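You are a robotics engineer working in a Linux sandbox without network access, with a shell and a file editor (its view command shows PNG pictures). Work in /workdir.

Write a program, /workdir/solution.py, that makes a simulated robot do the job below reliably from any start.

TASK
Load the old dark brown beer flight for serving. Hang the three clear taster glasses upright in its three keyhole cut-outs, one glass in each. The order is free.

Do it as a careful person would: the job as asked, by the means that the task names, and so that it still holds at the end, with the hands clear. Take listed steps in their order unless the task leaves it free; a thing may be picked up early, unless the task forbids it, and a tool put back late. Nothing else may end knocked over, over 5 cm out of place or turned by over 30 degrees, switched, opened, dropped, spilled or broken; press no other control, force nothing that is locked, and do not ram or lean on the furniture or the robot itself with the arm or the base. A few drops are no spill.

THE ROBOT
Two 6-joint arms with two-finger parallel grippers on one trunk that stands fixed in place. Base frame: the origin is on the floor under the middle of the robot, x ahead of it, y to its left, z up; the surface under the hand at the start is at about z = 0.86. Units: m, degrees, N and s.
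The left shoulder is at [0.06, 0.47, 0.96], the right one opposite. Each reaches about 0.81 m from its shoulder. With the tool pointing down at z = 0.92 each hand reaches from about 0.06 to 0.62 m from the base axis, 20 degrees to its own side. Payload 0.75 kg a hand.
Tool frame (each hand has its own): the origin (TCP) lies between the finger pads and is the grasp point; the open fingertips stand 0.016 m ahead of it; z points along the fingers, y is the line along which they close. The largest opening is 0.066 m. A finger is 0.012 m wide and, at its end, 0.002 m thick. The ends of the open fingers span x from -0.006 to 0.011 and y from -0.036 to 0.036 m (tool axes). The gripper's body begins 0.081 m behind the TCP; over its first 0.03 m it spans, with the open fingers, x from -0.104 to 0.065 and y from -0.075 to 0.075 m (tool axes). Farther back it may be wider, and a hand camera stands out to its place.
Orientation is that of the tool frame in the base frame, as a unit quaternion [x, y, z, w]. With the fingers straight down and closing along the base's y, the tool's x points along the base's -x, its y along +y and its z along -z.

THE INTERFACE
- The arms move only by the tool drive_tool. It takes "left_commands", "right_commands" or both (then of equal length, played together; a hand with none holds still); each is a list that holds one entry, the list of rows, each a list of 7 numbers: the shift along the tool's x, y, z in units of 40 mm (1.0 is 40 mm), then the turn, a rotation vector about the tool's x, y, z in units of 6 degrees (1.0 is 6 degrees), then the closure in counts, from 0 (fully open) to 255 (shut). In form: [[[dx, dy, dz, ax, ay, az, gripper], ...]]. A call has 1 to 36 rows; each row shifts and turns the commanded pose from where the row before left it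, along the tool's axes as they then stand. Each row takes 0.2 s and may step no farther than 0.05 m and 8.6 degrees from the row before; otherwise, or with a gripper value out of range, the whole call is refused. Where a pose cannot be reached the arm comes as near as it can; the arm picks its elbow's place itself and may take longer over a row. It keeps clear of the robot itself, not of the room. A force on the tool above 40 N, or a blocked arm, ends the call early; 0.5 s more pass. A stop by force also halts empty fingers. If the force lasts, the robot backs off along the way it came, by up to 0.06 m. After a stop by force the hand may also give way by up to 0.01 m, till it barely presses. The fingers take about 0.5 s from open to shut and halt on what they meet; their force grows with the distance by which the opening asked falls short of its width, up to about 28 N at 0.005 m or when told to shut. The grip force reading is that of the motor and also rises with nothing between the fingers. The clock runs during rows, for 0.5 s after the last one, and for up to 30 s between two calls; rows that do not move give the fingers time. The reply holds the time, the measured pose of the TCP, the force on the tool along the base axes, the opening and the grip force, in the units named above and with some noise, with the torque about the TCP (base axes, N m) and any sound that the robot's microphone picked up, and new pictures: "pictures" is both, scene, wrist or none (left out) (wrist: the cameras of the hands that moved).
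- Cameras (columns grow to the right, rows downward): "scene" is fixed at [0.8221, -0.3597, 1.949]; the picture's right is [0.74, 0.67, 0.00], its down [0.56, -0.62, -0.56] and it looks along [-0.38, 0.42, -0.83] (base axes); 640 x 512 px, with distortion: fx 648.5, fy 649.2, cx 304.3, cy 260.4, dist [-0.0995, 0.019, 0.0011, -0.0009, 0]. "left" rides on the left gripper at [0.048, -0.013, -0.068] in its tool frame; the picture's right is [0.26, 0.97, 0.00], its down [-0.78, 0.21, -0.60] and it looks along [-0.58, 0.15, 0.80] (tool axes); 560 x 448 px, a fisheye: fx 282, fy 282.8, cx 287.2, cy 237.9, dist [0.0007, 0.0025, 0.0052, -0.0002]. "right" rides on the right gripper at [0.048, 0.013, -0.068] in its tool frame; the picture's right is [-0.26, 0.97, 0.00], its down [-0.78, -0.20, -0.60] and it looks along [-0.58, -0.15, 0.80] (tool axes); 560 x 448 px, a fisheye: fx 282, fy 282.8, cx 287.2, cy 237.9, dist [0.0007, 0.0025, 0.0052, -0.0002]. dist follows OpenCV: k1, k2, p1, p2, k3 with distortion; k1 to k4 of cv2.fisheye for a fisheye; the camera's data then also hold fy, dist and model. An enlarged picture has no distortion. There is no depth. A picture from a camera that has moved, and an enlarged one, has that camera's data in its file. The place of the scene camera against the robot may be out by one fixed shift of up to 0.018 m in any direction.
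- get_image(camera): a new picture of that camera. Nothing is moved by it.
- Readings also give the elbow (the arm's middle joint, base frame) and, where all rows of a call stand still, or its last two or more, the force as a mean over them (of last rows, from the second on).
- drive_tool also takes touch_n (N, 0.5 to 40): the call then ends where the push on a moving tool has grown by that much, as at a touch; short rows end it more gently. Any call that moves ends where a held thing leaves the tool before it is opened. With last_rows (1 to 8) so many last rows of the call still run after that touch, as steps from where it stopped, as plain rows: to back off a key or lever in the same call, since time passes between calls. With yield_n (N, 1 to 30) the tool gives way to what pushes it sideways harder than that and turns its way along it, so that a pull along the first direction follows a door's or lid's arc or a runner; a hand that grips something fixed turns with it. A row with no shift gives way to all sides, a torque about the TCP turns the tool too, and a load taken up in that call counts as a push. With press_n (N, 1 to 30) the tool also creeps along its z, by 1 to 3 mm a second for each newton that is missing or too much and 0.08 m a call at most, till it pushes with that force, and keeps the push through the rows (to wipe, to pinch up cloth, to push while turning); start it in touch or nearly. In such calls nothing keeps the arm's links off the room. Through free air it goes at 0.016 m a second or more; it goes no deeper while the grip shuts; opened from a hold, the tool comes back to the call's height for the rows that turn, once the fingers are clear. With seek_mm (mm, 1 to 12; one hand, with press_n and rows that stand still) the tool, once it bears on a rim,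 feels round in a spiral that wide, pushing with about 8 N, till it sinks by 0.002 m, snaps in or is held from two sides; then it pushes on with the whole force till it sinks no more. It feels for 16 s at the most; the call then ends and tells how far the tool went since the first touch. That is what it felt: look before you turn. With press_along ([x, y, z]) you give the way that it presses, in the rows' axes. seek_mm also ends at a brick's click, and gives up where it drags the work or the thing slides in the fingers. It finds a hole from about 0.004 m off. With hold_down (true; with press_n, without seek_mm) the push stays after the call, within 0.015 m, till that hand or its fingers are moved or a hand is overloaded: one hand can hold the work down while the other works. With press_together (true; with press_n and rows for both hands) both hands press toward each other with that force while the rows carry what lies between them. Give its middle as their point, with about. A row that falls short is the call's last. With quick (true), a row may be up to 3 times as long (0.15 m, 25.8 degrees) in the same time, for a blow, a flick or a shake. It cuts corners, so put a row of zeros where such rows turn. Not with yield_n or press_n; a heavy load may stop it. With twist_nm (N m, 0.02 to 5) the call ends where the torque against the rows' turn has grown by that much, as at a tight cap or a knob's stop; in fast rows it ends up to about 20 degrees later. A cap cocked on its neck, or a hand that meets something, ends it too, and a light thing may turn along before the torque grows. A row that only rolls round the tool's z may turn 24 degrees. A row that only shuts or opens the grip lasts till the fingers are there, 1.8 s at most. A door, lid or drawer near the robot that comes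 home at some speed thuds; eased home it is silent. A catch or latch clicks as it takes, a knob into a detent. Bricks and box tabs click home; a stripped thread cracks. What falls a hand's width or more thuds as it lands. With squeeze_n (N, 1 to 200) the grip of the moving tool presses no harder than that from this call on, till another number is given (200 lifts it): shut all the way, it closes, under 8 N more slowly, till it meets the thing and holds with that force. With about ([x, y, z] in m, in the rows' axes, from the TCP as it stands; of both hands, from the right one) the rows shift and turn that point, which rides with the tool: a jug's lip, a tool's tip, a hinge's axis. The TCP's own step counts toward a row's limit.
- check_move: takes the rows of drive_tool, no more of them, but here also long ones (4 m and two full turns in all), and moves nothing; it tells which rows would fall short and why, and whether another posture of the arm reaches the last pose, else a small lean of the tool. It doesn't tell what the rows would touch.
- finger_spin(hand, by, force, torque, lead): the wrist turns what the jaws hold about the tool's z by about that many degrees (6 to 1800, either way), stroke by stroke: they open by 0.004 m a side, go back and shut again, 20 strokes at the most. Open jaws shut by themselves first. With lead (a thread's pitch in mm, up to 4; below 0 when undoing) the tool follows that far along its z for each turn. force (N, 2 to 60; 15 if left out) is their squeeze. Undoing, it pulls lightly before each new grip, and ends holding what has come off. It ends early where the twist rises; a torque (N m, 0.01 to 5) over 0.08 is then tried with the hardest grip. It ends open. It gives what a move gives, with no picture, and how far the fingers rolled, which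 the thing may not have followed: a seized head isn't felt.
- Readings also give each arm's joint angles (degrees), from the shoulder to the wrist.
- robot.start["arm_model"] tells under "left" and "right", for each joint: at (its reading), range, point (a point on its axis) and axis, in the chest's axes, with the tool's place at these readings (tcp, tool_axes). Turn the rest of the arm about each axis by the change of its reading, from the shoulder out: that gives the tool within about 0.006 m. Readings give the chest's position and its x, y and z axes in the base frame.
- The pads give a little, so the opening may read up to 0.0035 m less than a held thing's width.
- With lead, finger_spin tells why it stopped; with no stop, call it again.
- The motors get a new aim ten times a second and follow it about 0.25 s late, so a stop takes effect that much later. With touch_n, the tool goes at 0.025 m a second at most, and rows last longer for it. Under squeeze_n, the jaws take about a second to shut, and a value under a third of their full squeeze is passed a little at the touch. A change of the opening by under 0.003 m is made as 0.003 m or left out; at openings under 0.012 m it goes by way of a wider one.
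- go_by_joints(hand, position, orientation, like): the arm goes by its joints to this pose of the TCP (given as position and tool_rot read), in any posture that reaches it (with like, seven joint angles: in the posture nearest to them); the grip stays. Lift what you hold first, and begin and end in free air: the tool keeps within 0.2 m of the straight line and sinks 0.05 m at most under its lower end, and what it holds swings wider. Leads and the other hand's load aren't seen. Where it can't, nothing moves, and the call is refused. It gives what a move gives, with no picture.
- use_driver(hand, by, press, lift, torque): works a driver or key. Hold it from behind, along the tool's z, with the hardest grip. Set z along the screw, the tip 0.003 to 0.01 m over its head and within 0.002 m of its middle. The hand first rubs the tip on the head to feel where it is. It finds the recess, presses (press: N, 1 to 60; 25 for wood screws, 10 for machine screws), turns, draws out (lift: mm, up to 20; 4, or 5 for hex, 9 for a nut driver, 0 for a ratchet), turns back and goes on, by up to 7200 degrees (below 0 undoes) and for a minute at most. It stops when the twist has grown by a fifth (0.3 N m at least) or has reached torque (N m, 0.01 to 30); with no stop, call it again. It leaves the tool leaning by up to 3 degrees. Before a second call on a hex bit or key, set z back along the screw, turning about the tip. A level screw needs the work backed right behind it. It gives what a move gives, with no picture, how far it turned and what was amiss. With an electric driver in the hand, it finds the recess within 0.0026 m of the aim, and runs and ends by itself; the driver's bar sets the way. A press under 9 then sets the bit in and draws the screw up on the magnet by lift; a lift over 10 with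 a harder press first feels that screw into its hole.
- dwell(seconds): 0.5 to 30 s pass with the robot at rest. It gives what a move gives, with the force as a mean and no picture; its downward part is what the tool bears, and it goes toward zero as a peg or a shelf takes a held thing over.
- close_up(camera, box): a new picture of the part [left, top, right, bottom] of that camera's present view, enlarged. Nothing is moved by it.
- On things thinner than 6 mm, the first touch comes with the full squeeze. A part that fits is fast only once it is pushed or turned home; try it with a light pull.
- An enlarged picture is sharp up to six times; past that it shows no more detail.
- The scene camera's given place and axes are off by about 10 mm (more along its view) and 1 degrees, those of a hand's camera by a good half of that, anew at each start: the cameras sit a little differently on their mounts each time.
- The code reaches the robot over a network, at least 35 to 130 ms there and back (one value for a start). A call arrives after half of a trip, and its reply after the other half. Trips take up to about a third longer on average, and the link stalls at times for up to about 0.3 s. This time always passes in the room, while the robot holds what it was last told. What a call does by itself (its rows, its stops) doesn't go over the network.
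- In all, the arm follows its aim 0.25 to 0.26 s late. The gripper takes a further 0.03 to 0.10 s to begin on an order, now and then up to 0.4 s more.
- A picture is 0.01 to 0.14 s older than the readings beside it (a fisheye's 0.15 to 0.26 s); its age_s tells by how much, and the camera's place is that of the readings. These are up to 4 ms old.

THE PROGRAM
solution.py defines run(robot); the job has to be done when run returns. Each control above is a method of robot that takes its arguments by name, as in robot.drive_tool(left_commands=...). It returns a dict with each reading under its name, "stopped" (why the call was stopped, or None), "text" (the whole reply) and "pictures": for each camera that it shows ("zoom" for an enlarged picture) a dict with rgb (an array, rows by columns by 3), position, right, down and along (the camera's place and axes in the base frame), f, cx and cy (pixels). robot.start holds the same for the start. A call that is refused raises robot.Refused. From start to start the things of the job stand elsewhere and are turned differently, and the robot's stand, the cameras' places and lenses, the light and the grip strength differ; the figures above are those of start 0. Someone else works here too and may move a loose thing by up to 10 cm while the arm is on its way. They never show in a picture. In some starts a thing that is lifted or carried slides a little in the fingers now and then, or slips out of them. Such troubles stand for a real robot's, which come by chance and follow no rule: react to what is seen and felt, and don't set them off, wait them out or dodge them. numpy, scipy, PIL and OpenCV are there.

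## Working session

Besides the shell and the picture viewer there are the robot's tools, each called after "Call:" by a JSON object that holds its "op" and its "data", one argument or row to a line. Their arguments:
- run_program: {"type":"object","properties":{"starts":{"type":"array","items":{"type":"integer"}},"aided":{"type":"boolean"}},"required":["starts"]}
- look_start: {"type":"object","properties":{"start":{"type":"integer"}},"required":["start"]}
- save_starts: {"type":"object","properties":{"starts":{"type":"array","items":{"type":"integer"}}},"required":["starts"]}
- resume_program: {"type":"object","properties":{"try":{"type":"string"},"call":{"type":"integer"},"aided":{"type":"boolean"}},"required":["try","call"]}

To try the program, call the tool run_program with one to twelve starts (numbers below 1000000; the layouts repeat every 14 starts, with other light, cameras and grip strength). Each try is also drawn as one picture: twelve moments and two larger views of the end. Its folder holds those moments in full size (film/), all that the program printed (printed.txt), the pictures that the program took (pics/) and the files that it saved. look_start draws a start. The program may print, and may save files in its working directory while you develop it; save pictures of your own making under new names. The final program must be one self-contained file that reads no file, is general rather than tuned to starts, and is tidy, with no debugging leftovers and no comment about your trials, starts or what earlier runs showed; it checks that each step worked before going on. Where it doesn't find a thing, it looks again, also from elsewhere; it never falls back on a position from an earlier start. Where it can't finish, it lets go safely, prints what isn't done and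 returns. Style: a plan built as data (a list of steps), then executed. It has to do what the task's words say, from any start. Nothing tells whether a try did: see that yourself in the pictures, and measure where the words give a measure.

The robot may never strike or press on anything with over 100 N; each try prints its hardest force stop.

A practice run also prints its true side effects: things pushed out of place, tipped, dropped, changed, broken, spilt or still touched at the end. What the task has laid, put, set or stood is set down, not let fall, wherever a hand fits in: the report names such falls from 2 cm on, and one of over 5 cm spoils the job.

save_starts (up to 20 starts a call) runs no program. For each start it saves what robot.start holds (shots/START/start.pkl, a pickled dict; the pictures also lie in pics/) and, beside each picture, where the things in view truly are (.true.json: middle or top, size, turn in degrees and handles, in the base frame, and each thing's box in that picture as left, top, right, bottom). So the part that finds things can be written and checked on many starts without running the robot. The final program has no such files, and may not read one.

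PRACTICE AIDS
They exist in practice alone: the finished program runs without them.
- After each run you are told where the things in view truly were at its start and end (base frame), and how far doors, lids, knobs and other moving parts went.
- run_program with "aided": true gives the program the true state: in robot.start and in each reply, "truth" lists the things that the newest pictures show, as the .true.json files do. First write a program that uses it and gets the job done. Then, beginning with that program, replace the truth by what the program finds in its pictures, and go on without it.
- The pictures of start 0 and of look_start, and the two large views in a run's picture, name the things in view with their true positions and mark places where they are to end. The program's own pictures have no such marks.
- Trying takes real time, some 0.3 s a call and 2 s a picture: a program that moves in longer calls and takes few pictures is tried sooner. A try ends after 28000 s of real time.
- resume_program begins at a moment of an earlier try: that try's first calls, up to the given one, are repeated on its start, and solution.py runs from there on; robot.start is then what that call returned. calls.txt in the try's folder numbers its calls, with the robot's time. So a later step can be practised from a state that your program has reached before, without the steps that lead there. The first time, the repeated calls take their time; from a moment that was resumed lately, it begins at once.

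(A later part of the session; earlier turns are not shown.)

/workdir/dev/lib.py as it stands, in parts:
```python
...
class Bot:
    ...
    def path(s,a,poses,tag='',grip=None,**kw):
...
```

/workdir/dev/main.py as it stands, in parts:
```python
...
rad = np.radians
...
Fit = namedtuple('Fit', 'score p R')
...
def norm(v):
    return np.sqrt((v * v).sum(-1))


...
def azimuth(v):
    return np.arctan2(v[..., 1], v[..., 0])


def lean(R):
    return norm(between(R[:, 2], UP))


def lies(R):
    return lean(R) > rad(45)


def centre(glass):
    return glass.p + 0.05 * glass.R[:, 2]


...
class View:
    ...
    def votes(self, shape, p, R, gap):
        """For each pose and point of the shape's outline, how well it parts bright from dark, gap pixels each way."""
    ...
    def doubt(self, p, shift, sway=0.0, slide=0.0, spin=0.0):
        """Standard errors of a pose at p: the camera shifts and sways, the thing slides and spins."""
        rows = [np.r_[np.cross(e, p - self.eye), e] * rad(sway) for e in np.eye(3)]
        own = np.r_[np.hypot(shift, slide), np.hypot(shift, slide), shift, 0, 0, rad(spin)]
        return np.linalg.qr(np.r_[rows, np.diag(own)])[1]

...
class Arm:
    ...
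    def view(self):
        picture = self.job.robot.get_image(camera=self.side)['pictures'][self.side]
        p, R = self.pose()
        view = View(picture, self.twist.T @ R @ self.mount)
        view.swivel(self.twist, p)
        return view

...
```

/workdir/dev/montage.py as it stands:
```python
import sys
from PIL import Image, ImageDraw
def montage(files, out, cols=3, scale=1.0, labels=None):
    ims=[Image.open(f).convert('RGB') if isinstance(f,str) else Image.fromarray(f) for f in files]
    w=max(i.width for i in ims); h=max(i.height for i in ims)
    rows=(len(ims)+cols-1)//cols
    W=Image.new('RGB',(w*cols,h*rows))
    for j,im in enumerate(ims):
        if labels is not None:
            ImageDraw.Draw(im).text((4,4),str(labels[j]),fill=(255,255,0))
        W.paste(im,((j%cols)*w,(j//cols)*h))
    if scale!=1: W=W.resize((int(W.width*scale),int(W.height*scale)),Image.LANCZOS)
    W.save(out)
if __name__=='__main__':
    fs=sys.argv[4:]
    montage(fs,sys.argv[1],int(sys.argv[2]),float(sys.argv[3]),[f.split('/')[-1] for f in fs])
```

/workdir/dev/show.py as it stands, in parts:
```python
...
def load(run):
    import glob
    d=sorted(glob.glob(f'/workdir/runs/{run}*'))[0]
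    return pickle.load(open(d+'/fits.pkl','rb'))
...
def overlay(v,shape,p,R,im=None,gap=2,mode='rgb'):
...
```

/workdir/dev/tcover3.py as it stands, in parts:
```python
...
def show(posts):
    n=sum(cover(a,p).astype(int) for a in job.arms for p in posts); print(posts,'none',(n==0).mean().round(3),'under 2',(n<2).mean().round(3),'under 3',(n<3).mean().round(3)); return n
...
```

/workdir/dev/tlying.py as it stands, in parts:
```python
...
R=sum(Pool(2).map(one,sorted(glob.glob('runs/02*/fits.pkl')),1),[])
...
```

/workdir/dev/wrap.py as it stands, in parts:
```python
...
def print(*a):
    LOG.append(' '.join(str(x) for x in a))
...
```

```bash
cd /workdir; cat dev/v126.py; cat dev/show.py; cat dev/wrap.py; cat runs/038_start126/log.txt | head -120
```

```text
import sys; sys.path.insert(0,'/workdir/dev')
from sdata import *
import main as M, show
from tcand import votes
from montage import montage
F=[f for f in show.load('038_start126') if f['shape']=='Glass' and M.lies(f['fit'][2]) and M.norm((M.centre(M.Fit(*f['fit']))-[0.372,-0.004,0])[:2])<0.05]
ims=[];lab=[]
for who in ('find_glasses','sharpen'):
    L=[f for f in F if f['who']==who and f['picture'].get('model')!='fisheye']
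    for f in L[:8]:
        w=votes(show.view(f),M.GLASS,*f['fit'][1:],3 if who=='sharpen' else 2); print(who,f['n'],'%.2f rim %.2f body %.2f'%(w.mean(),w[:40].mean(),w[40:].mean()),f['fit'][1].round(3))
    if L: f=L[0]; ims+=[show.overlay(show.view(f),M.GLASS,*f['fit'][1:])]+[show.overlay(show.view(f),M.GLASS,*f['fit'][1:],mode='green')]*(who=='sharpen')
montage(ims,'/tmp/m.png',3,0.9,['']*len(ims))
"""show.py run n [n...]: overlays of the fits made at these call numbers"""
import sys,pickle; sys.path.insert(0,'/workdir/dev')
import numpy as np, cv2, os
import main as M
from montage import montage
def load(run):
    import glob
    d=sorted(glob.glob(f'/workdir/runs/{run}*'))[0]
    return pickle.load(open(d+'/fits.pkl','rb'))
def view(f):
    v=M.View(f['picture'],f['eye']-f['picture']['position']); v.axes=f.get('axes',v.axes); return v
def overlay(v,shape,p,R,im=None,gap=2,mode='rgb'):
    if im is None:
        if mode=='rgb': im=v.picture['rgb'].copy()
        else:
            g=cv2.GaussianBlur(v.layers['green'],(0,0),0.8)
            im=np.repeat(np.clip(128+(g-np.median(g))*1500,0,255).astype(np.uint8)[...,None],3,-1)
    eye=((v.eye-p)@R)[None,None].astype(np.float32)
    for layer,c,b,d in shape.probes(eye,gap/v.picture['f']):
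        L=cv2.GaussianBlur(v.layers[layer],(0,0),0.6*gap)
        ub,ud=(v.pixels(x[0]@R.T+p).astype(np.float32) for x in (b,d))
        s=np.nan_to_num(np.tanh((cv2.remap(L,ub[None,:,0],ub[None,:,1],cv2.INTER_LINEAR,borderValue=np.nan)-cv2.remap(L,ud[None,:,0],ud[None,:,1],cv2.INTER_LINEAR,borderValue=np.nan))/c))[0]
        for uv,x in zip((ub+ud)/2,s):
            if np.abs(uv).max()<3000: cv2.circle(im,tuple(np.round(uv*16).astype(int)),24,(0,255,0) if x>0.4 else (255,0,0) if x<-0.2 else (0,80,255),-1,cv2.LINE_AA,4)
    return im
if __name__=='__main__':
    F=load(sys.argv[1]); mode='green' if 'g' in sys.argv else 'rgb'; ns=[int(a) for a in sys.argv[2:] if a.isdigit()]; ims=[]; lab=[]
    for n in ns:
        im=None; l=str(n)
        for f in F:
            if f['n']==n:
                im=overlay(view(f),getattr(M,f['shape'])(),*f['fit'][1:],im=im,mode=mode); l+=f" {f['who']} {f['fit'][0]:.2f}"
        if im is not None: ims.append(im); lab.append(l)
    if os.path.exists('/tmp/m.png'): os.remove('/tmp/m.png')
    montage(ims,'/tmp/m.png',min(3,len(ims)),1.0,lab)
import sys,pickle,time,traceback; sys.path.insert(0,'/workdir/dev')
import numpy as np, cv2
import main as M
np.set_printoptions(precision=1,suppress=True,linewidth=220)
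KNOWN=('stopped','text','time','chest position','chest axes','truth','pictures','taken','stops so far')
import builtins
LOG=[]
def print(*a):
    LOG.append(' '.join(str(x) for x in a))
def loud(*a):
    print(*a); builtins.print(*a)
class Proxy:
    def __init__(s,r): s.r=r; s.start=r.start; s.Refused=r.Refused; s.n=0; s.things={}; s.truth=r.start.get('truth',[]); s.state=r.start; s.fits=[]; s.glasses=None
    def __getattr__(s,name):
        def f(**kw):
            r=getattr(s.r,name)(**kw); s.n+=1
            if 'left_position' in r: s.state=r
            if 'truth' in r: s.truth=r['truth']
            if name!='close_up':
                for line in r['text'].split('\n'):
                    k=line.split(':')[0]
                    if line and k not in KNOWN and not k.startswith(('left_','right_','left joints','right joints','picture')): loud(f'  #{s.n} LINE',line[:160])
            return r
        return f
import os
KNOCK=os.path.exists('/workdir/dev/KNOCK')
def knock(P):
    """practice only: tip one glass over"""
    job=M.Job(P); rng=np.random.default_rng(int(abs(P.start['left_position'][0])*1e4+abs(P.start['right_position'][1])*1e4))
    G=[np.array(t['centre']) for t in P.truth if 'glass' in t['name']]
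    hole=[np.array(t['centre'])-[0.031,0,0] for t in P.truth if t['name']=='old beer flight'][0]
    for arm in job.arms: arm.leap(arm.post(0.27,10,70)); arm.park()
    while True:
        k=rng.integers(len(G)); a=rng.uniform(0,2*np.pi); d=M.ring(a); g=G[k]; arm=min(job.arms,key=lambda A:M.norm(A.shoulder-g))
        end=g+0.13*d; rel=end-hole
        if rel[1]>0.24 or rel[0]<-0.28 or (rel[0]>-0.1) or any(M.norm(g+t*d-o)<0.085 for t in (-0.06,0.05,0.1,0.14) for j,o in enumerate(G) if j!=k): continue
        b=arm.bearing(g); poses=[M.stance(g+t*d,b,M.rad(60),0.0,z) for t,z in ((-0.07,1.03),(-0.07,0.962),(0.012,0.962),(0.012,1.03))]
        if max(M.norm(arm.wrist(p)) for p in poses)<0.58: break
    loud('KNOCK',g,round(np.degrees(a)))
    arm.jaws(255); arm.travel(poses[0]); arm.move(poses[1],step=0.012); arm.move(poses[2],step=0.012); arm.move(poses[3],step=0.012); arm.jaws(0); arm.park()
    P.get_image(camera='scene'); loud('NOW',[(t['centre'],t['tilt']) for t in P.truth if 'glass' in t['name']])
    P.start=dict(P.state,arm_model=P.start['arm_model'])
def run(robot):
    P=Proxy(robot); fit0=M.View.fit
    def fit(v,shape,p,R,doubt,*a,**k):
        f=fit0(v,shape,p,R,doubt,*a,**k); who=sys._getframe(1).f_code.co_name; up=sys._getframe(2).f_code.co_name
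        name=type(shape).__name__; out=f"  #{P.n} t={P.state['time']} {up}/{who} {name[-6:]} s={f.score:.2f} d={(f.p-p)*1000} tilt={np.degrees(f.R[:2,2])}"
        if 'Glass' in name:
            T=[t for t in P.truth if 'glass' in t['name']]
            if T:
                c=f.p+0.0525*f.R[:,2]; t=min(T,key=lambda t:np.linalg.norm(t['centre']-c))
                out+=f" E={(c-t['centre'])*1000} true={t['centre']} {t['tilt']}"
        if name=='Flight':
            for t in P.truth:
                if t['name']=='old beer flight':
                    Rt=M.turn(np.radians(t['yaw']+90)*M.UP); out+=f" E={(f.p-np.r_[t['centre'][:2],0.969]+Rt@[0.031,0,0])*1000} true={t['centre'][:2]} {t['yaw']}"
        if who=='see_load': out+=f" w={[P.state[x+'_width'] for x in ('left','right')]}"
        if not (who in('find_flight','<listcomp>') and f.score<0.48 or who=='find_glasses' and f.score<0.36): print(out)
        P.fits.append(dict(n=P.n,who=who,up=up,shape=name,picture=v.picture,eye=v.eye,axes=v.axes,p=p,R=R,doubt=doubt,args=(a,k),fit=tuple(f),truth=P.truth,state={k:x for k,x in P.state.items() if k not in('pictures','text','truth','arm_model')}))
        return f
    M.View.fit=fit
    move0=M.Arm.move
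    def move(A,*g,**k):
        n=P.n; move0(A,*g,**k)
        if k.get('within') or k.get('step',1)<0.007: print(f"     move {A.side} calls={P.n-n} miss={(A.pose()[0]-g[-1][0])*1000} w={P.state[A.side+'_width']} J={P.state[A.side+'_joint angles'][4:]} F={P.state[A.side+'_ft_force']}")
    M.Arm.move=move
    plan0=M.Planner.plan
    def plan(pl):
        t=time.time(); steps=plan0(pl)
        print('PLAN',f'{time.time()-t:.1f}s',np.round(pl.job.flight[0]*1000),'shift',pl.job.scene_shift*1000,'mounts',[a.mount*1000 for a in pl.job.arms])
        for s in steps:
            if s.heading is not None: print('    ',s.action,s.arm.side,np.round(np.array(s.place)*1000) if not np.isscalar(s.place) else s.place,round(np.degrees(s.heading)),round(np.degrees(s.pitch)),*([round(np.degrees(s.roll)),s.draw] if s.draw is not None else []))
        return steps
    M.Planner.plan=plan
    for name in ('fetch','hang','stand','lower','check','take','pick_up'):
        def wrap(f,name):
            def g(job,step,*a):
                (loud if name=='take' and step.action=='check' or name=='pick_up' else print)('STEP',name,step.arm.side,f'#{P.n}'); return f(job,step,*a)
            return g
        setattr(M.Job,name,wrap(getattr(M.Job,name),name))
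    M.print=lambda *a: loud(f'#{P.n}',*a)
    if KNOCK: knock(P)
    try: M.run(P)
    finally:
        pickle.dump(P.fits,open('fits.pkl','wb')); open('log.txt','w').write('\n'.join(LOG)+'\n')
KNOCK [0.4 0.1 0.9] 242
NOW [([0.443, 0.336, 0.913], 0), ([0.372, -0.004, 0.887], 83), ([0.457, -0.13, 0.913], 0)]
  #19 t=65.8 calibrate/find_flight Flight s=0.57 d=[-2.   1.8 -8.7] tilt=[-0.  -0.2]
  #22 t=78.0 run/calibrate ingers s=0.88 d=[10.  -3.9 -6.6] tilt=[ 1.7 -0.6]
  #23 t=78.0 calibrate/see_flight Flight s=0.68 d=[-22.1  33.6  -8.1] tilt=[ 0.6 -1.6] E=[-2.1  7.5 -8.1] true=[0.633, 0.1] -90.0
  #28 t=98.3 run/calibrate ingers s=0.83 d=[-3.1  2.   5.5] tilt=[1.6 0. ]
  #29 t=98.3 calibrate/see_flight Flight s=0.38 d=[-0.2 25.1  8.3] tilt=[-2.3 -0.5]
  #32 t=109.2 survey/find_flight Flight s=0.57 d=[ 3.1 -0.7 -3.6] tilt=[-0.3 -0.3]
  #32 t=109.2 survey/find_glasses Glass s=0.74 d=[-6.1  3.2 -7.2] tilt=[0.  0.3] E=[ 0.9  7.4 -7.7] true=[0.443, 0.336, 0.913] 0
  #32 t=109.2 survey/find_glasses Glass s=0.54 d=[-3.5 -1.3 -6.7] tilt=[0.3 0.5] E=[-0.2  4.2 -7.2] true=[0.457, -0.13, 0.913] 0
  #32 t=109.2 survey/find_glasses Glass s=0.38 d=[ -6.7   1.7 -21.9] tilt=[  0.  -56.8] E=[116.3 119.6 -47.2] true=[0.457, -0.13, 0.913] 0
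  #32 t=109.2 survey/find_glasses Glass s=0.43 d=[ -0.3   5.  -13.5] tilt=[-0.4 56.6] E=[ 128.3 -151.1  -37.6] true=[0.443, 0.336, 0.913] 0
  #32 t=109.2 survey/find_glasses Glass s=0.47 d=[11.1  7.8 15.4] tilt=[-12.9 -55.3] E=[15.3  9.2 16.3] true=[0.372, -0.004, 0.887] 83
  #33 t=109.2 judge/sharpen Glass s=0.72 d=[ 3.7 -2.5  1.5] tilt=[0.  0.1] E=[4.6 4.8 1. ] true=[0.443, 0.336, 0.913] 0
  #34 t=109.2 judge/sharpen Glass s=0.66 d=[ 9.   4.7 10.4] tilt=[0.1 0.2] E=[8.6 8.7 9.9] true=[0.457, -0.13, 0.913] 0
  #35 t=109.2 judge/sharpen Glass s=0.29 d=[ 1.3  2.  12.4] tilt=[ 0.6 -0.9] E=[143.5 146.9  11.9] true=[0.457, -0.13, 0.913] 0
  #35 t=109.2 judge/sharpen Glass s=0.39 d=[ -0.8  -1.2 -41.5] tilt=[ -1.2 -56.7] E=[114.4 118.5 -66.1] true=[0.457, -0.13, 0.913] 0
  #36 t=109.2 judge/sharpen Glass s=0.29 d=[  1.2   2.1 -10. ] tilt=[ 0.4 -0.6] E=[222.6 113.6  15.5] true=[0.372, -0.004, 0.887] 83
  #37 t=109.2 judge/sharpen Glass s=0.30 d=[ 7.7  2.4 14.8] tilt=[0.1 0.9] E=[143.5 147.1  14.3] true=[0.457, -0.13, 0.913] 0
  #37 t=109.2 judge/sharpen Glass s=0.40 d=[ -3.9  -2.  -46.6] tilt=[  0.2 -56.8] E=[112.6 117.7 -71.4] true=[0.457, -0.13, 0.913] 0
  #38 t=109.2 judge/sharpen Glass s=0.27 d=[-3.6  3.2 -1.3] tilt=[ 0.4 -1. ] E=[ 154.6 -132.6   -1.9] true=[0.443, 0.336, 0.913] 0
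  #38 t=109.2 judge/sharpen Glass s=0.23 d=[-6.1  1.6 -1.3] tilt=[-54.9 -14.6] E=[ 159.  -120.6  -26.3] true=[0.443, 0.336, 0.913] 0
  #39 t=109.2 judge/sharpen Glass s=0.24 d=[-15.8   0.1  15.4] tilt=[0.3 0.8] E=[126.5  56.2  14.9] true=[0.457, -0.13, 0.913] 0
  #40 t=109.2 judge/sharpen Glass s=0.32 d=[ -6.2 -21.8  15.1] tilt=[-0.6  0.9] E=[130.9  75.7  14.6] true=[0.443, 0.336, 0.913] 0
  #41 t=109.2 judge/sharpen Glass s=0.20 d=[ 0.4 -3.3 -7.3] tilt=[0.2 0.7] E=[ 6.7 37.  18.2] true=[0.372, -0.004, 0.887] 83
  #42 t=109.2 judge/sharpen Glass s=0.52 d=[ 1.7 -1.5 12.5] tilt=[-16.7 -54.3] E=[13.5  8.6 13.2] true=[0.372, -0.004, 0.887] 83
  #43 t=109.2 judge/sharpen Glass s=0.31 d=[  2.    0.2 -16.1] tilt=[-0.7 56.5] E=[ 130.1 -151.   -39.3] true=[0.443, 0.336, 0.913] 0
  #44 t=109.2 judge/sharpen Glass s=0.38 d=[ -9.7   1.7 -23.7] tilt=[ -0.1 -56.8] E=[106.6 121.4 -48.8] true=[0.457, -0.13, 0.913] 0
  #44 t=109.2 judge/sharpen Glass s=0.26 d=[-0.1 -3.9 -1.2] tilt=[0.4 0.6] E=[142.  142.4  -1.7] true=[0.457, -0.13, 0.913] 0
  #45 t=109.2 survey/hangs Glass s=0.34 d=[-7.2 -3.2  3.8] tilt=[9.1 1.5] E=[ 162.2 -140.6   51.1] true=[0.443, 0.336, 0.913] 0
  #46 t=109.2 survey/hangs Glass s=0.37 d=[ -8.5 -10.6   0.4] tilt=[12.   8.5] E=[233.6 108.5  72.6] true=[0.372, -0.004, 0.887] 83
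  #47 t=109.2 survey/hangs Glass s=0.35 d=[ 0.8  6.7 -0.5] tilt=[ 3.7 -3.7] E=[149.4 150.6  47.3] true=[0.457, -0.13, 0.913] 0
  #50 t=135.8 views/see_flight Flight s=0.64 d=[ 5.   1.6 -5.3] tilt=[-0.1  0.4] E=[ 6.1  8.9 -5.3] true=[0.633, 0.1] -90.0
  #55 t=161.9 views/see_flight Flight s=0.34 d=[-13.6   4.3  -2.3] tilt=[-0.5  0.6] E=[-12.4  11.6  -2.3] true=[0.633, 0.1] -90.0
  #60 t=190.8 views/see_flight Flight s=0.57 d=[ 1.5 -3.7 -3.5] tilt=[-0.3 -0.2] E=[ 2.6  3.6 -3.5] true=[0.633, 0.1] -90.0
  #62 t=202.2 survey/find_glasses Glass s=0.71 d=[-47.9 -21.5  -8.6] tilt=[0.2 0.1] E=[14.3  7.6 -9.1] true=[0.443, 0.336, 0.913] 0
  #62 t=202.2 survey/find_glasses Glass s=0.39 d=[19.7  3.6 -7.2] tilt=[-55.3 -13.4] E=[ 298.1 -128.8  -33.2] true=[0.443, 0.336, 0.913] 0
  #62 t=202.2 survey/find_glasses Glass s=0.37 d=[ -9.5  12.2 -29. ] tilt=[-55.2  13.1] E=[ 340.9 -151.8  -53.8] true=[0.443, 0.336, 0.913] 0
  #65 t=220.1 views/see_flight Flight s=0.31 d=[-4.  -6.3  6.2] tilt=[-0.5  0.1]
  #67 t=231.3 survey/find_glasses Glass s=0.37 d=[12.1 11.5  2.2] tilt=[41.6 38.8] E=[315.2  71.1 -23.7] true=[0.443, 0.336, 0.913] 0
  #67 t=231.3 survey/find_glasses Glass s=0.40 d=[-0.7  4.   6.1] tilt=[-54.4  16.6] E=[ 256.4 -290.8  -19.8] true=[0.457, -0.13, 0.913] 0
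  #67 t=231.3 survey/find_glasses Glass s=0.37 d=[0.6 7.9 1.3] tilt=[52.3 22.5] E=[377.5  92.5 -24.5] true=[0.443, 0.336, 0.913] 0
  #67 t=231.3 survey/find_glasses Glass s=0.39 d=[14.3  3.2 43.6] tilt=[27.1 49.9] E=[432.1  96.9  18.8] true=[0.443, 0.336, 0.913] 0
  #70 t=250.7 views/see_flight Flight s=0.39 d=[-2.8 -8.   1.4] tilt=[-0.1 -0.9]
  #72 t=262.9 survey/find_glasses Glass s=0.42 d=[ 5.7  6.4 -1.6] tilt=[-50.6  25.9] E=[ 194.3 -159.9  -27.3] true=[0.457, -0.13, 0.913] 0
  #72 t=262.9 survey/find_glasses Glass s=0.36 d=[ -7.5 -11.5   3.2] tilt=[-47.1 -31.6] E=[166.3  55.5 -21.7] true=[0.443, 0.336, 0.913] 0
  #72 t=262.9 survey/find_glasses Glass s=0.40 d=[  1.9   2.2 -27.1] tilt=[-27.  50.] E=[ 172.2 -182.   -52.3] true=[0.457, -0.13, 0.913] 0
  #75 t=281.8 views/see_flight Flight s=0.18 d=[-26.8 -19.4  18. ] tilt=[-1.1 -0.9]
  #77 t=293.9 survey/find_glasses Glass s=0.37 d=[-33.9  -1.4 -55.6] tilt=[1.5 0.1] E=[ 85.5  33.7 -56.2] true=[0.457, -0.13, 0.913] 0
  #77 t=293.9 survey/find_glasses Glass s=0.52 d=[-0.8  1.  -1.5] tilt=[-17.6 -54.1] E=[ 7.  19.4 -1.6] true=[0.372, -0.004, 0.887] 83
  #77 t=293.9 survey/find_glasses Glass s=0.46 d=[2.4 1.8 2. ] tilt=[46.5 32.8] E=[366.   79.9 -24. ] true=[0.443, 0.336, 0.913] 0
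  #77 t=293.9 survey/find_glasses Glass s=0.40 d=[-5.8  0.5  0.2] tilt=[-49.2  28.6] E=[ 312.1 -275.3  -25.9] true=[0.457, -0.13, 0.913] 0
  #77 t=293.9 survey/find_glasses Glass s=0.37 d=[ 3.3 -1.6  1.9] tilt=[-44.4  35.5] E=[ 317.6 -407.   -23.9] true=[0.457, -0.13, 0.913] 0
PLAN 0.4s [603. 107. 969.] shift [-17.2  33.1   8.7] mounts [array([10.3,  2.1, -6.9]), array([-2.5, -2.5,  5.6])]
     fetch left [448. 341. 860.] -9 30
     hang left 1 -13 30
     fetch left [ 466. -122.  860.] -41 30
     hang left 0 -12 30
STEP fetch left #77
  #79 t=309.4 fetch/see_glass rGlass s=0.61 d=[ -4.4 -10.8  -9.2] tilt=[0.5 1.4] E=[ 0.7 -4.8 -9.7] true=[0.443, 0.336, 0.913] 0
STEP take left #79
     move left calls=1 miss=[ 0.8 -1.3 -1.2] w=0.066 J=[-30.3, 36.9, 43.7] F=[9.7, -5.4, 4.1]
  #81 t=311.9 take/see_glass rGlass s=0.52 d=[5.3 3.2 1.6] tilt=[0.4 1.2] E=[ 6.9  0.8 -8. ] true=[0.443, 0.336, 0.913] 0
     move left calls=1 miss=[ 0.9 -0.4  0.3] w=0.066 J=[-74.1, 23.2, 88.6] F=[1.1, -1.3, 4.8]
  #83 t=314.9 take/see_glass rGlass s=0.50 d=[9.7 4.5 6. ] tilt=[-0.1  0.1] E=[16.6  5.9 -1.9] true=[0.443, 0.336, 0.913] 0
     move left calls=1 miss=[0.7 0.6 0.3] w=0.066 J=[-111.6, 25.0, 127.0] F=[2.1, 1.4, 6.2]
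  #85 t=317.9 take/see_glass rGlass s=0.48 d=[-1.1 -2.5  6.2] tilt=[-0.2  0.1] E=[15.3  3.5  4.3] true=[0.443, 0.336, 0.913] 0
     move left calls=1 miss=[ 3.2 -1.   4.1] w=0.066 J=[-120.3, 26.3, 136.3] F=[-7.9, 6.0, 1.4]
  #87 t=319.9 take/see_glass rGlass s=0.48 d=[-1.2 -0.9  0.4] tilt=[-0.2  0.3] E=[13.9  2.9  4.6] true=[0.443, 0.336, 0.913] 0
     move left calls=3 miss=[-0.1 -0.2 -1.4] w=0.066 J=[-126.4, 23.9, 140.1] F=[4.4, -2.6, 2.5]
  #91 t=324.2 take/see_glass rGlass s=0.48 d=[-0.1 -0.   0.4] tilt=[-0.3  0.4] E=[13.6  3.2  4.8] true=[0.443, 0.336, 0.913] 0
     move left calls=1 miss=[0.3 2.  0.9] w=0.066 J=[-128.7, 22.6, 141.4] F=[-11.5, 2.9, 0.9]
  #93 t=326.9 grip/see_glass rGlass s=0.51 d=[-0.4  1.5 -0.4] tilt=[-0.9  0.1] E=[12.4  4.6  4.3] true=[0.443, 0.336, 0.913] 0
     move left calls=2 miss=[0.6 0.5 1.1] w=0.066 J=[-130.1, 23.4, 142.4] F=[-10.2, 2.9, 0.3]
  #96 t=329.8 grip/see_glass rGlass s=0.54 d=[ 0.1 -0.3  0. ] tilt=[-0.4  0.1] E=[12.4  4.5  4.3] true=[0.443, 0.336, 0.913] 0
  #98 t=332.2 grip/see_load rGlass s=0.50 d=[-0.6  1.1 -0.6] tilt=[-0.6  0.4] E=[12.4  3.9  4.2] true=[0.443, 0.338, 0.913] 0 w=[0.0588, 0.066]
  #100 t=334.2 check_load/see_load rGlass s=0.49 d=[ 1.1 -0.2 -0.1] tilt=[-0.3  1.3] E=[12.4  4.4  3.8] true=[0.442, 0.337, 0.923] 1 w=[0.0588, 0.066]
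  #102 t=336.4 check_load/see_load rGlass s=0.48 d=[-0.2  0.4 -0.5] tilt=[-0.   0.9] E=[11.9  5.2  2.5] true=[0.444, 0.338, 0.938] 1 w=[0.0588, 0.066]
  #104 t=340.5 check_load/see_load rGlass s=0.47 d=[-1.   0.6  0.9] tilt=[0.7 0.4] E=[ 6.9  6.1 -3.2] true=[0.373, 0.35, 1.056] 2 w=[0.0588, 0.066]
STEP hang left #104
  #106 t=344.7 check_load/see_load rGlass s=0.51 d=[-1.2  0.5  8.3] tilt=[-0.4  0.9] E=[ 8.8  7.4 -1.6] true=[0.45, 0.101, 1.068] 3 w=[0.0564, 0.066]
  #107 t=344.7 hang/find_flight Flight s=0.56 d=[ 4.9 -1.1  0. ] tilt=[-0.1 -0.1] E=[2.9 6.9 0. ] true=[0.633, 0.1] -90.0
     move left calls=1 miss=[-0.3 -1.4 -1.4] w=0.0564 J=[-59.8, 43.5, 76.4] F=[-11.3, 12.0, -3.3]
  #109 t=350.1 check_load/see_load rGlass s=0.52 d=[ 1.4  0.4 -0.6] tilt=[-1.3 -0.3] E=[ 8.8  7.9 -2.5] true=[0.474, 0.099, 1.042] 2 w=[0.0564, 0.066]
  #109 t=350.1 hang/see_flight Flight s=0.52 d=[ 4.3 -2.6 -5.2] tilt=[ 0.7 -0.9] E=[ 5.4  4.7 -5.2] true=[0.633, 0.1] -90.0
     move left calls=1 miss=[-0.3 -1.4 -1.2] w=0.0564 J=[-53.9, 41.5, 68.0] F=[-13.1, 12.5, -4.8]
  #111 t=353.6 check_load/see_load rGlass s=0.52 d=[-1.   0.1  0.3] tilt=[1.2 0. ] E=[ 9.   6.7 -2.2] true=[0.514, 0.097, 1.035] 1 w=[0.0564, 0.066]
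  #111 t=353.6 hang/see_flight Flight s=0.55 d=[-1.3  0.3 -1.4] tilt=[ 0.4 -0.2] E=[ 5.2  4.7 -5.2] true=[0.633, 0.1] -90.0
     move left calls=6 miss=[-1.   1.7 -6. ] w=0.0564 J=[-43.7, 39.5, 52.8] F=[-16.1, 16.7, -6.1]
  #119 t=364.9 check_load/see_load rGlass s=0.54 d=[-0.4 -0.  -0.6] tilt=[ 0.1 -0.6] E=[ 7.7  6.5 -4.6] true=[0.598, 0.1, 1.023] 1 w=[0.0564, 0.066]
  #119 t=364.9 hang/see_flight Flight s=0.34 d=[ 0.4  0.  -1.1] tilt=[0.3 0.2] E=[ 6.3  5.  -5.6] true=[0.633, 0.1] -90.0
     move left calls=4 miss=[ 0.6 -0.6  0.4] w=0.0564 J=[-41.9, 40.4, 51.3] F=[17.8, -14.8, -1.5]
  #124 t=371.4 check_load/see_load rGlass s=0.50 d=[1.5 1.7 0.5] tilt=[ 0.2 -0.6] E=[ 9.3  7.4 -4.2] true=[0.601, 0.098, 1.029] 0 w=[0.0564, 0.066]
  #124 t=371.4 hang/see_flight Flight s=0.32 d=[-1.   0.2  0.1] tilt=[0.  0.1] E=[ 5.8  5.5 -5.6] true=[0.633, 0.1] -90.0
STEP lower left #124
     move left calls=3 miss=[-0.9 -0.4 -2. ] w=0.0564 J=[-48.2, 35.0, 59.6] F=[-14.8, 11.6, -2.7]
  #128 t=377.7 lower/see_load rGlass s=0.47 d=[-0.3 -0.9 -0.5] tilt=[0.3 0.1] E=[ 8.3  6.7 -3.6] true=[0.598, 0.098, 0.987] 0 w=[0.0564, 0.066]
     move left calls=1 miss=[0.2 1.6 4.3] w=0.0564 J=[-52.6, 32.6, 64.5] F=[6.6, -5.7, 7.9]
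  #130 t=380.7 lower/see_load rGlass s=0.56 d=[ 0.6 -0.7 -0.5] tilt=[-1.   0.3] E=[ 8.9  6.9 -3.7] true=[0.599, 0.1, 0.969] 0 w=[0.0564, 0.066]
     move left calls=1 miss=[-0.1  1.3  3.5] w=0.0564 J=[-51.8, 32.4, 63.7] F=[-8.7, 10.5, 0.0]
  #132 t=382.7 lower/see_load rGlass s=0.58 d=[-0.1  0.   0.1] tilt=[-0.2  0.4] E=[ 8.6  7.1 -3.2] true=[0.599, 0.1, 0.968] 0 w=[0.0564, 0.066]
     move left calls=1 miss=[-0.5  1.5  3.2] w=0.0564 J=[-51.0, 32.8, 63.1] F=[-9.2, 10.8, 1.6]
  #135 t=387.5 let_go/see_load rGlass s=0.56 d=[-1.7  0.1 -4.5] tilt=[ 3.5 -0.3] E=[ 9.   6.8 -3. ] true=[0.6, 0.1, 0.963] 3 w=[0.066, 0.066]
     move left calls=5 miss=[-0.   0.4 -1.2] w=0.066 J=[-51.3, 32.4, 63.0] F=[-13.1, 13.3, -0.4]
     move left calls=5 miss=[-0.1  0.3  0.6] w=0.066 J=[-51.8, 32.5, 63.8] F=[-12.4, 9.8, -1.0]
     move left calls=1 miss=[-1.2  1.5  3.2] w=0.066 J=[-59.2, 31.5, 73.2] F=[16.2, -14.1, -1.5]
  #147 t=402.5 let_go/see_glass rGlass s=0.46 d=[ 0.9 -0.1  0.4] tilt=[3.5 0.2] E=[ 9.9  7.1 -2.6] true=[0.6, 0.1, 0.963] 3
  #151 t=415.2 survey/find_flight Flight s=0.56 d=[ 2.9 -0.6 -2.3] tilt=[-0.2 -0.2]
  #151 t=415.2 survey/find_glasses Glass s=0.52 d=[-8.3 -4.1 -5.3] tilt=[0.3 0.4] E=[ 0.5  4.7 -5.8] true=[0.457, -0.13, 0.913] 0
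  #151 t=415.2 survey/find_glasses Glass s=0.52 d=[-2.8 -1.2 -6.6] tilt=[0.  0.4] E=[ 0.3  4.2 -7.1] true=[0.457, -0.13, 0.913] 0
  #151 t=415.2 survey/find_glasses Glass s=0.66 d=[62.3  1.2 30. ] tilt=[-0.3 -0.2] E=[ -2.9  11.  -20.5] true=[0.6, 0.1, 0.963] 3
  #151 t=415.2 survey/find_glasses Glass s=0.40 d=[ -8.8   1.7 -23.9] tilt=[  0.7 -56.8] E=[ -28.2 -110.4  -99.1] true=[0.6, 0.1, 0.963] 3
  #152 t=415.2 judge/sharpen Glass s=0.66 d=[7.5 4.  8.3] tilt=[-0.   0.3] E=[7.7 8.1 7.8] true=[0.457, -0.13, 0.913] 0
  #153 t=415.2 judge/sharpen Glass s=0.27 d=[-2.   3.4 -3.3] tilt=[-0.5 -0.7] E=[ -3.  103.8 -53.8] true=[0.6, 0.1, 0.963] 3
  #153 t=415.2 judge/sharpen Glass s=0.24 d=[-0.   1.8 26. ] tilt=[-12.5 -55.5] E=[-11.   77.4 -50.2] true=[0.6, 0.1, 0.963] 3
  #154 t=415.2 judge/sharpen Glass s=0.29 d=[0.8 2.3 5.7] tilt=[-0.8 -0.8] E=[ -0.  102.9 -44.8] true=[0.6, 0.1, 0.963] 3
  #154 t=415.2 judge/sharpen Glass s=0.22 d=[ 0.2  2.3 25.1] tilt=[-12.5 -55.5] E=[-10.8  77.9 -50.9] true=[0.6, 0.1, 0.963] 3
  #155 t=415.2 judge/sharpen Glass s=0.23 d=[ 2.5 -0.1  2.4] tilt=[ 0.  -0.2] E=[ -1.9 -85.3 -48.1] true=[0.6, 0.1, 0.963] 3
  #155 t=415.2 judge/sharpen Glass s=0.37 d=[  2.7   2.9 -18.8] tilt=[  0.4 -56.8] E=[ -25.8 -107.4  -93.7] true=[0.6, 0.1, 0.963] 3
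  #156 t=415.2 judge/sharpen Glass s=0.30 d=[ 13.1  -3.  -14.2] tilt=[-1.9 -1.3] E=[-19.5 330.7 -64.7] true=[0.6, 0.1, 0.963] 3
```

```bash
cd /workdir; cat dev/tlying.py; cat > dev/v126b.py <<'E'
import sys; sys.path.insert(0,'/workdir/dev')
from sdata import *
import main as M, show
from montage import montage
F=[f for f in show.load('038_start126') if f['shape']=='Glass' and M.lies(f['fit'][2]) and M.norm((M.centre(M.Fit(*f['fit']))-[0.372,-0.004,0])[:2])<0.05]
def rb(v,fit,gap):
    w=v.votes(M.GLASS,fit[1][None],fit[2][None],gap)[0]; return '%.2f rim %.2f body %.2f hd %4.0f c %s'%(w.mean(),w[:40].mean(),w[40:].mean(),np.degrees(M.azimuth(fit[2][:,2])),(M.centre(M.Fit(*fit))*1000).round())
ims=[]
for f in F:
    v=show.view(f); g=3 if f['who']=='sharpen' else 2
    print(f['who'],f['n'],f['picture'].get('model'),rb(v,f['fit'],g))
    if f['who']=='sharpen' and f['fit'][0]>0.45:
        fit=M.Fit(*f['fit']); ims.append(show.overlay(v,M.GLASS,fit.p,fit.R,gap=3))
        for sh,sw,sp in ((0.006,0.35,6),(0.004,2,4),(0.004,4,4)):
            f2=v.fit(M.GLASS,fit.p,fit.R,v.doubt(fit.p,sh,sw,0,sp),3); print('    refit',sh,sw,sp,rb(v,f2,3), 'tilt',np.degrees(M.lean(f2.R)).round(1))
        piv=np.r_[[np.r_[np.cross(e,-0.1*fit.R[:,2]),e]*M.rad(4) for e in np.eye(3)],0.004*np.eye(6)[:3]]
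        f2=v.fit(M.GLASS,fit.p,fit.R,piv,3); print('    pivot',rb(v,f2,3), 'tilt',np.degrees(M.lean(f2.R)).round(1))
        ims+= [show.overlay(v,M.GLASS,f2.p,f2.R,gap=3),show.overlay(v,M.GLASS,f2.p,f2.R,gap=3,mode='green')]
montage(ims[:6],'/tmp/m.png',3,0.9,['']*len(ims[:6]))
E
python dev/v126b.py
```

```text
import sys; sys.path.insert(0,'/workdir/dev')
from sdata import *
import main as M, show
from tcand import votes
np.set_printoptions(precision=2,suppress=True,linewidth=200)
def one(d):
    out=[]
    for f in pickle.load(open(d,'rb')):
        if 'Glass' not in f['shape'] or not M.lies(f['fit'][2]) or f['who']=='see_load' or f['fit'][0]<0.3: continue
        fit=M.Fit(*f['fit']); T=[t for t in f['truth'] if t['name']=='taster glass' and t['tilt']>45 and M.norm(t['centre']-M.centre(fit))<0.045 ]
        P=f['picture']; cam='hand' if P.get('model')=='fisheye' else 'scene' if 'dist' in P else 'zoom'
        gap=f['args'][0][0] if f['args'][0] else 2
        v=votes(show.view(f),getattr(M,f['shape'])(),fit.p,fit.R,gap)
        out.append((cam+' '+f['shape'],bool(T),v.mean(),v[:40].mean(),v[40:].mean(),d.split('/')[1],f['n']))
    return out
from multiprocessing import Pool
R=sum(Pool(2).map(one,sorted(glob.glob('runs/02*/fits.pkl')),1),[])
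for key in sorted({r[:2] for r in R}):
    L=[r for r in R if r[:2]==key]; A=np.array([r[2:5] for r in L]); print(key,len(L),'min',A.min(0),'5%',np.percentile(A,5,axis=0),'med',np.median(A,0),'max',A.max(0),'weakest',np.sort(A[:,1:].min(1))[[0,len(A)//2,-1]])
    if key[0].startswith('zoom'): print(A[np.argsort(A[:,0]*(1 if key[1] else -1))][:6].tolist() and A[np.argsort(A[:,0]*(1 if key[1] else -1))][:6])
# 2021 hand pictures
for n,p in (('032',(0.553,0.55)),('051',(0.553,0.55)),('063',(0.553,0.55))):
    v=M.View(pic(f'runs/029_start2021/pics/{n}_left'),np.zeros(3)); R=M.on_side(M.rad(-90)); q=np.r_[p,0.881]
    g=v.fit(M.NEAR_GLASS,q,R,v.doubt(q,0.004,2.5,0.012,4.8)); w=votes(v,M.NEAR_GLASS,g.p,g.R,2); print(n,g.p,w.mean(),w[:40].mean(),w[40:].mean())
find_glasses 32 radial 0.30 rim 0.08 body 0.54 hd   79 c [373.  -4. 884.]
find_glasses 32 radial 0.47 rim 0.20 body 0.77 hd -103 c [388.   8. 903.]
sharpen 42 None 0.52 rim 0.66 body 0.37 hd -107 c [386.   7. 900.]
    refit 0.006 0.35 6 0.53 rim 0.61 body 0.45 hd -107 c [398.  10. 919.] tilt 82.7
    refit 0.004 2 4 0.52 rim 0.67 body 0.37 hd -107 c [386.   7. 900.] tilt 83.0
    refit 0.004 4 4 0.53 rim 0.48 body 0.57 hd -104 c [388.   4. 905.] tilt 74.5
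    pivot 0.53 rim 0.50 body 0.56 hd -104 c [383.   3. 897.] tilt 74.3
find_glasses 77 fisheye 0.52 rim 0.39 body 0.68 hd -108 c [380.  18. 885.]
find_glasses 151 radial 0.30 rim 0.07 body 0.54 hd   78 c [376.  -2. 891.]
find_glasses 187 fisheye 0.47 rim 0.25 body 0.71 hd -110 c [376.   8. 893.]
find_glasses 192 fisheye 0.52 rim 0.36 body 0.70 hd -111 c [393.   3. 883.]
find_glasses 262 radial 0.28 rim 0.06 body 0.52 hd   77 c [378.  -1. 895.]
find_glasses 294 fisheye 0.49 rim 0.28 body 0.73 hd -109 c [371.  11. 888.]
find_glasses 299 fisheye 0.56 rim 0.43 body 0.70 hd -111 c [389.   3. 883.]
find_glasses 338 fisheye 0.52 rim 0.38 body 0.67 hd -111 c [391.   2. 881.]
find_glasses 376 fisheye 0.55 rim 0.42 body 0.71 hd -110 c [380.  11. 878.]
find_glasses 377 radial 0.28 rim 0.16 body 0.42 hd   63 c [364.   9. 878.]
sharpen 380 None 0.24 rim 0.18 body 0.29 hd   64 c [358.   9. 874.]
find_glasses 409 fisheye 0.48 rim 0.26 body 0.72 hd -111 c [369.   8. 890.]
find_glasses 414 fisheye 0.54 rim 0.41 body 0.69 hd -111 c [388.   5. 883.]
```

View /tmp/m.png

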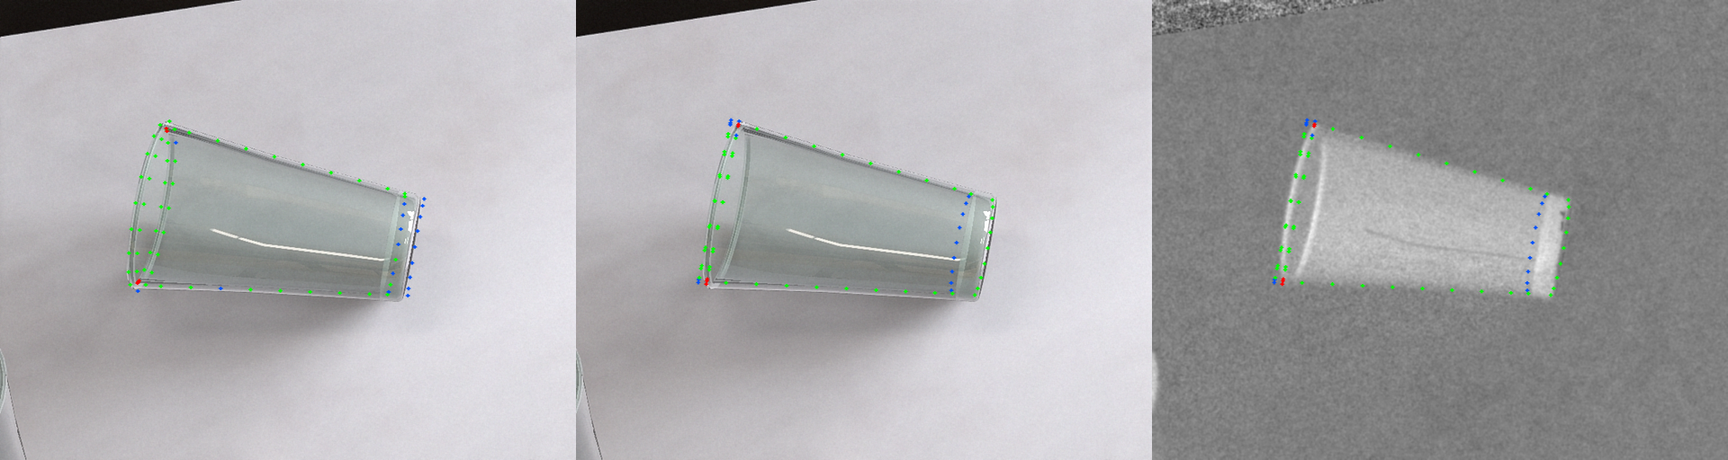

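```bash
cd /workdir; ls runs | tr '\n' ' ' | tail -c 2500; ls runs/*/fits.pkl | wc -l; cat > dev/tly2.py <<'E'
import sys; sys.path.insert(0,'/workdir/dev')
from sdata import *
import main as M, show
np.set_printoptions(precision=2,suppress=True,linewidth=200)
def one(d):
    out=[]
    for f in pickle.load(open(d,'rb')):
        if 'Glass' not in f['shape'] or not M.lies(f['fit'][2]) or f['who']=='see_load' or f['fit'][0]<0.3: continue
        fit=M.Fit(*f['fit']); T=[t for t in f['truth'] if t['name']=='taster glass' and t['tilt']>45 and M.norm(t['centre']-M.centre(fit))<0.045 ]
        P=f['picture']; cam='hand' if P.get('model')=='fisheye' else 'scene' if 'dist' in P else 'zoom'
        if cam=='scene': continue
        gap=f['args'][0][0] if f['args'][0] else 2
        v=show.view(f).votes(getattr(M,f['shape'])(),fit.p[None],fit.R[None],gap)[0]
        near=min([M.norm(t['centre']-M.centre(fit)) for t in f['truth'] if t['name']=='taster glass']+[9])
        out.append((cam+' '+f['shape'],bool(T),v.mean(),v[:40].mean(),v[40:56].mean(),v[56:76].mean(),fit.p[2]-M.BENCH,near,d.split('/')[1],f['n']))
    return out
from multiprocessing import Pool
R=sum(Pool(2).map(one,sorted(glob.glob('runs/0[23]*/fits.pkl')),1),[])
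pickle.dump(R,open('/tmp/ly.pkl','wb'))
E
time python dev/tly2.py
```

```text
002_start7 003_start8 004_start0 004_start1 005_start0 006_start0 009_start0 010_start0 010_start1 010_start2 010_start3 011_start0 011_start1 011_start11 011_start3 011_start4 011_start5 012_start11 012_start4 012_start5 012_start6 012_start7 012_start8 013_start0 013_start1 013_start10 013_start11 013_start12 013_start13 013_start2 013_start3 013_start6 013_start9 014_start1000 014_start1001 014_start1002 015_start1002 016_start1002 017_start14 017_start15 017_start16 017_start17 017_start18 017_start19 017_start20 017_start21 018_start22 018_start23 018_start24 018_start25 018_start26 018_start27 018_start28 018_start29 018_start30 018_start31 018_start32 018_start33 019_start30 020_start26 021_start11 022_start26 023_start11 024_start26 025_start34 025_start35 025_start36 025_start37 025_start38 025_start40 026_start34 026_start35 026_start36 026_start37 026_start40 026_start41 027_start38 027_start39 027_start42 027_start43 027_start44 027_start45 027_start46 027_start47 027_start49 027_start50 027_start51 027_start53 028_start2000 028_start2001 028_start2002 028_start2003 028_start2004 028_start2005 028_start2006 028_start2007 028_start2008 028_start2009 028_start2010 028_start2011 029_start2003 029_start2012 029_start2013 029_start2014 029_start2015 029_start2016 029_start2017 029_start2018 029_start2019 029_start2020 029_start2021 029_start2023 035_start139 035_start151 035_start153 035_start161 035_start169 035_start172 035_start186 035_start2004 036_start117 036_start130 036_start153 036_start161 036_start172 036_start186 036_start196 036_start2021 037_start130 037_start151 037_start156 037_start161 038_start126 038_start162 038_start34 038_start35 038_start40 84
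real	0m4.818s
user	0m4.592s
sys	0m3.046s
```

```bash
cd /workdir; python - <<'E'
import pickle,numpy as np
np.set_printoptions(precision=2,suppress=True,linewidth=200)
R=pickle.load(open('/tmp/ly.pkl','rb'))
for key in sorted({r[:2] for r in R}):
    L=[r for r in R if r[:2]==key]; A=np.array([r[2:8] for r in L])
    print(key,len(L))
    ok=abs(A[:,4])<0.045
    weak=A[:,1:3].min(1)
    order=np.argsort(weak*(1 if key[1] else -1))
    k=0
    for i in order:
        if not ok[i] and not key[1]: continue
        print('    total,rim,wall,base,z,near',A[i],L[i][8:]); k+=1
        if k>=12: break
E
```

```text
('hand Glass', False) 287
    total,rim,wall,base,z,near [0.46 0.47 0.43 0.47 0.   0.22] ('036_start186', 156)
    total,rim,wall,base,z,near [0.47 0.41 0.53 0.54 0.02 0.11] ('020_start26', 27)
    total,rim,wall,base,z,near [0.45 0.41 0.4  0.58 0.02 0.15] ('020_start26', 42)
    total,rim,wall,base,z,near [0.46 0.39 0.55 0.51 0.03 0.34] ('036_start130', 135)
    total,rim,wall,base,z,near [0.44 0.39 0.56 0.45 0.03 0.42] ('036_start130', 228)
    total,rim,wall,base,z,near [0.46 0.38 0.57 0.53 0.03 0.29] ('036_start161', 45)
    total,rim,wall,base,z,near [0.37 0.4  0.37 0.32 0.02 0.32] ('036_start161', 40)
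    total,rim,wall,base,z,near [0.36 0.37 0.47 0.24 0.02 0.18] ('020_start26', 37)
    total,rim,wall,base,z,near [0.45 0.36 0.54 0.54 0.02 0.36] ('026_start36', 48)
    total,rim,wall,base,z,near [0.41 0.43 0.36 0.39 0.03 0.44] ('036_start130', 130)
    total,rim,wall,base,z,near [0.41 0.39 0.36 0.48 0.03 0.11] ('038_start126', 409)
    total,rim,wall,base,z,near [0.37 0.35 0.35 0.45 0.03 0.13] ('038_start126', 333)
('hand Glass', True) 16
    total,rim,wall,base,z,near [ 0.32  0.13  0.64  0.43 -0.01  0.03] ('026_start36', 217)
    total,rim,wall,base,z,near [ 0.33  0.14  0.61  0.48 -0.01  0.03] ('026_start36', 239)
    total,rim,wall,base,z,near [0.37 0.21 0.6  0.53 0.01 0.03] ('026_start36', 129)
    total,rim,wall,base,z,near [0.47 0.25 0.77 0.66 0.03 0.01] ('038_start126', 187)
    total,rim,wall,base,z,near [0.34 0.26 0.54 0.36 0.01 0.02] ('026_start36', 129)
    total,rim,wall,base,z,near [0.48 0.26 0.81 0.66 0.02 0.01] ('038_start126', 409)
    total,rim,wall,base,z,near [0.49 0.28 0.81 0.66 0.02 0.01] ('038_start126', 294)
    total,rim,wall,base,z,near [0.42 0.32 0.63 0.45 0.01 0.04] ('026_start36', 43)
    total,rim,wall,base,z,near [0.52 0.36 0.66 0.73 0.02 0.02] ('038_start126', 192)
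    total,rim,wall,base,z,near [0.52 0.38 0.63 0.71 0.01 0.02] ('038_start126', 338)
    total,rim,wall,base,z,near [0.52 0.39 0.66 0.69 0.02 0.02] ('038_start126', 77)
    total,rim,wall,base,z,near [0.46 0.4  0.61 0.44 0.02 0.02] ('026_start36', 53)
('hand NearGlass', False) 3
    total,rim,wall,base,z,near [0.46 0.26 0.22 0.25 0.04 0.05] ('022_start26', 35)
    total,rim,wall,base,z,near [ 0.36  0.21  0.48  0.15 -0.01  0.07] ('022_start26', 28)
('hand NearGlass', True) 61
    total,rim,wall,base,z,near [0.55 0.62 0.28 0.3  0.02 0.01] ('026_start34', 51)
    total,rim,wall,base,z,near [0.57 0.65 0.28 0.31 0.02 0.01] ('038_start34', 51)
    total,rim,wall,base,z,near [0.56 0.64 0.29 0.3  0.02 0.01] ('026_start34', 49)
    total,rim,wall,base,z,near [0.55 0.66 0.32 0.31 0.02 0.01] ('038_start34', 56)
    total,rim,wall,base,z,near [0.58 0.62 0.34 0.39 0.02 0.  ] ('024_start26', 36)
    total,rim,wall,base,z,near [0.54 0.65 0.35 0.38 0.02 0.01] ('026_start36', 251)
    total,rim,wall,base,z,near [0.54 0.62 0.35 0.25 0.02 0.  ] ('038_start40', 49)
    total,rim,wall,base,z,near [0.47 0.54 0.37 0.13 0.02 0.  ] ('038_start40', 47)
    total,rim,wall,base,z,near [0.58 0.72 0.38 0.33 0.03 0.01] ('038_start35', 56)
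    total,rim,wall,base,z,near [0.43 0.58 0.39 0.1  0.02 0.  ] ('038_start40', 45)
    total,rim,wall,base,z,near [0.59 0.59 0.4  0.38 0.02 0.  ] ('020_start26', 78)
    total,rim,wall,base,z,near [0.49 0.4  0.72 0.35 0.02 0.01] ('024_start26', 28)
('zoom Glass', False) 65
    total,rim,wall,base,z,near [0.48 0.47 0.43 0.53 0.02 0.04] ('036_start130', 20)
    total,rim,wall,base,z,near [0.39 0.5  0.43 0.15 0.03 0.02] ('036_start117', 132)
    total,rim,wall,base,z,near [0.43 0.43 0.43 0.45 0.02 0.04] ('038_start34', 32)
    total,rim,wall,base,z,near [0.46 0.42 0.46 0.55 0.03 0.03] ('036_start172', 19)
    total,rim,wall,base,z,near [0.46 0.42 0.5  0.52 0.03 0.03] ('036_start172', 95)
    total,rim,wall,base,z,near [0.4  0.43 0.42 0.33 0.02 0.04] ('038_start34', 102)
    total,rim,wall,base,z,near [0.52 0.52 0.41 0.58 0.02 0.04] ('036_start186', 20)
    total,rim,wall,base,z,near [0.4  0.53 0.4  0.13 0.04 0.01] ('036_start117', 21)
    total,rim,wall,base,z,near [0.41 0.39 0.43 0.43 0.02 0.04] ('038_start34', 88)
    total,rim,wall,base,z,near [0.42 0.41 0.39 0.46 0.01 0.05] ('038_start34', 33)
    total,rim,wall,base,z,near [0.41 0.51 0.39 0.24 0.03 0.03] ('036_start117', 73)
    total,rim,wall,base,z,near [0.45 0.44 0.38 0.51 0.02 0.04] ('036_start153', 19)
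('zoom Glass', True) 35
    total,rim,wall,base,z,near [0.73 0.82 0.29 0.89 0.02 0.01] ('021_start11', 83)
    total,rim,wall,base,z,near [0.72 0.81 0.3  0.86 0.02 0.01] ('023_start11', 84)
    total,rim,wall,base,z,near [0.72 0.81 0.32 0.87 0.02 0.01] ('021_start11', 130)
    total,rim,wall,base,z,near [0.74 0.83 0.36 0.84 0.02 0.01] ('021_start11', 71)
    total,rim,wall,base,z,near [0.73 0.82 0.37 0.86 0.02 0.01] ('021_start11', 46)
    total,rim,wall,base,z,near [0.72 0.8  0.37 0.83 0.02 0.01] ('021_start11', 23)
    total,rim,wall,base,z,near [0.75 0.82 0.38 0.89 0.02 0.01] ('021_start11', 94)
    total,rim,wall,base,z,near [0.73 0.8  0.38 0.88 0.02 0.01] ('021_start11', 154)
    total,rim,wall,base,z,near [0.74 0.82 0.38 0.86 0.02 0.01] ('023_start11', 140)
    total,rim,wall,base,z,near [0.74 0.82 0.38 0.88 0.02 0.01] ('021_start11', 142)
    total,rim,wall,base,z,near [0.74 0.81 0.39 0.88 0.02 0.01] ('021_start11', 118)
    total,rim,wall,base,z,near [0.74 0.81 0.39 0.89 0.02 0.01] ('023_start11', 142)
```

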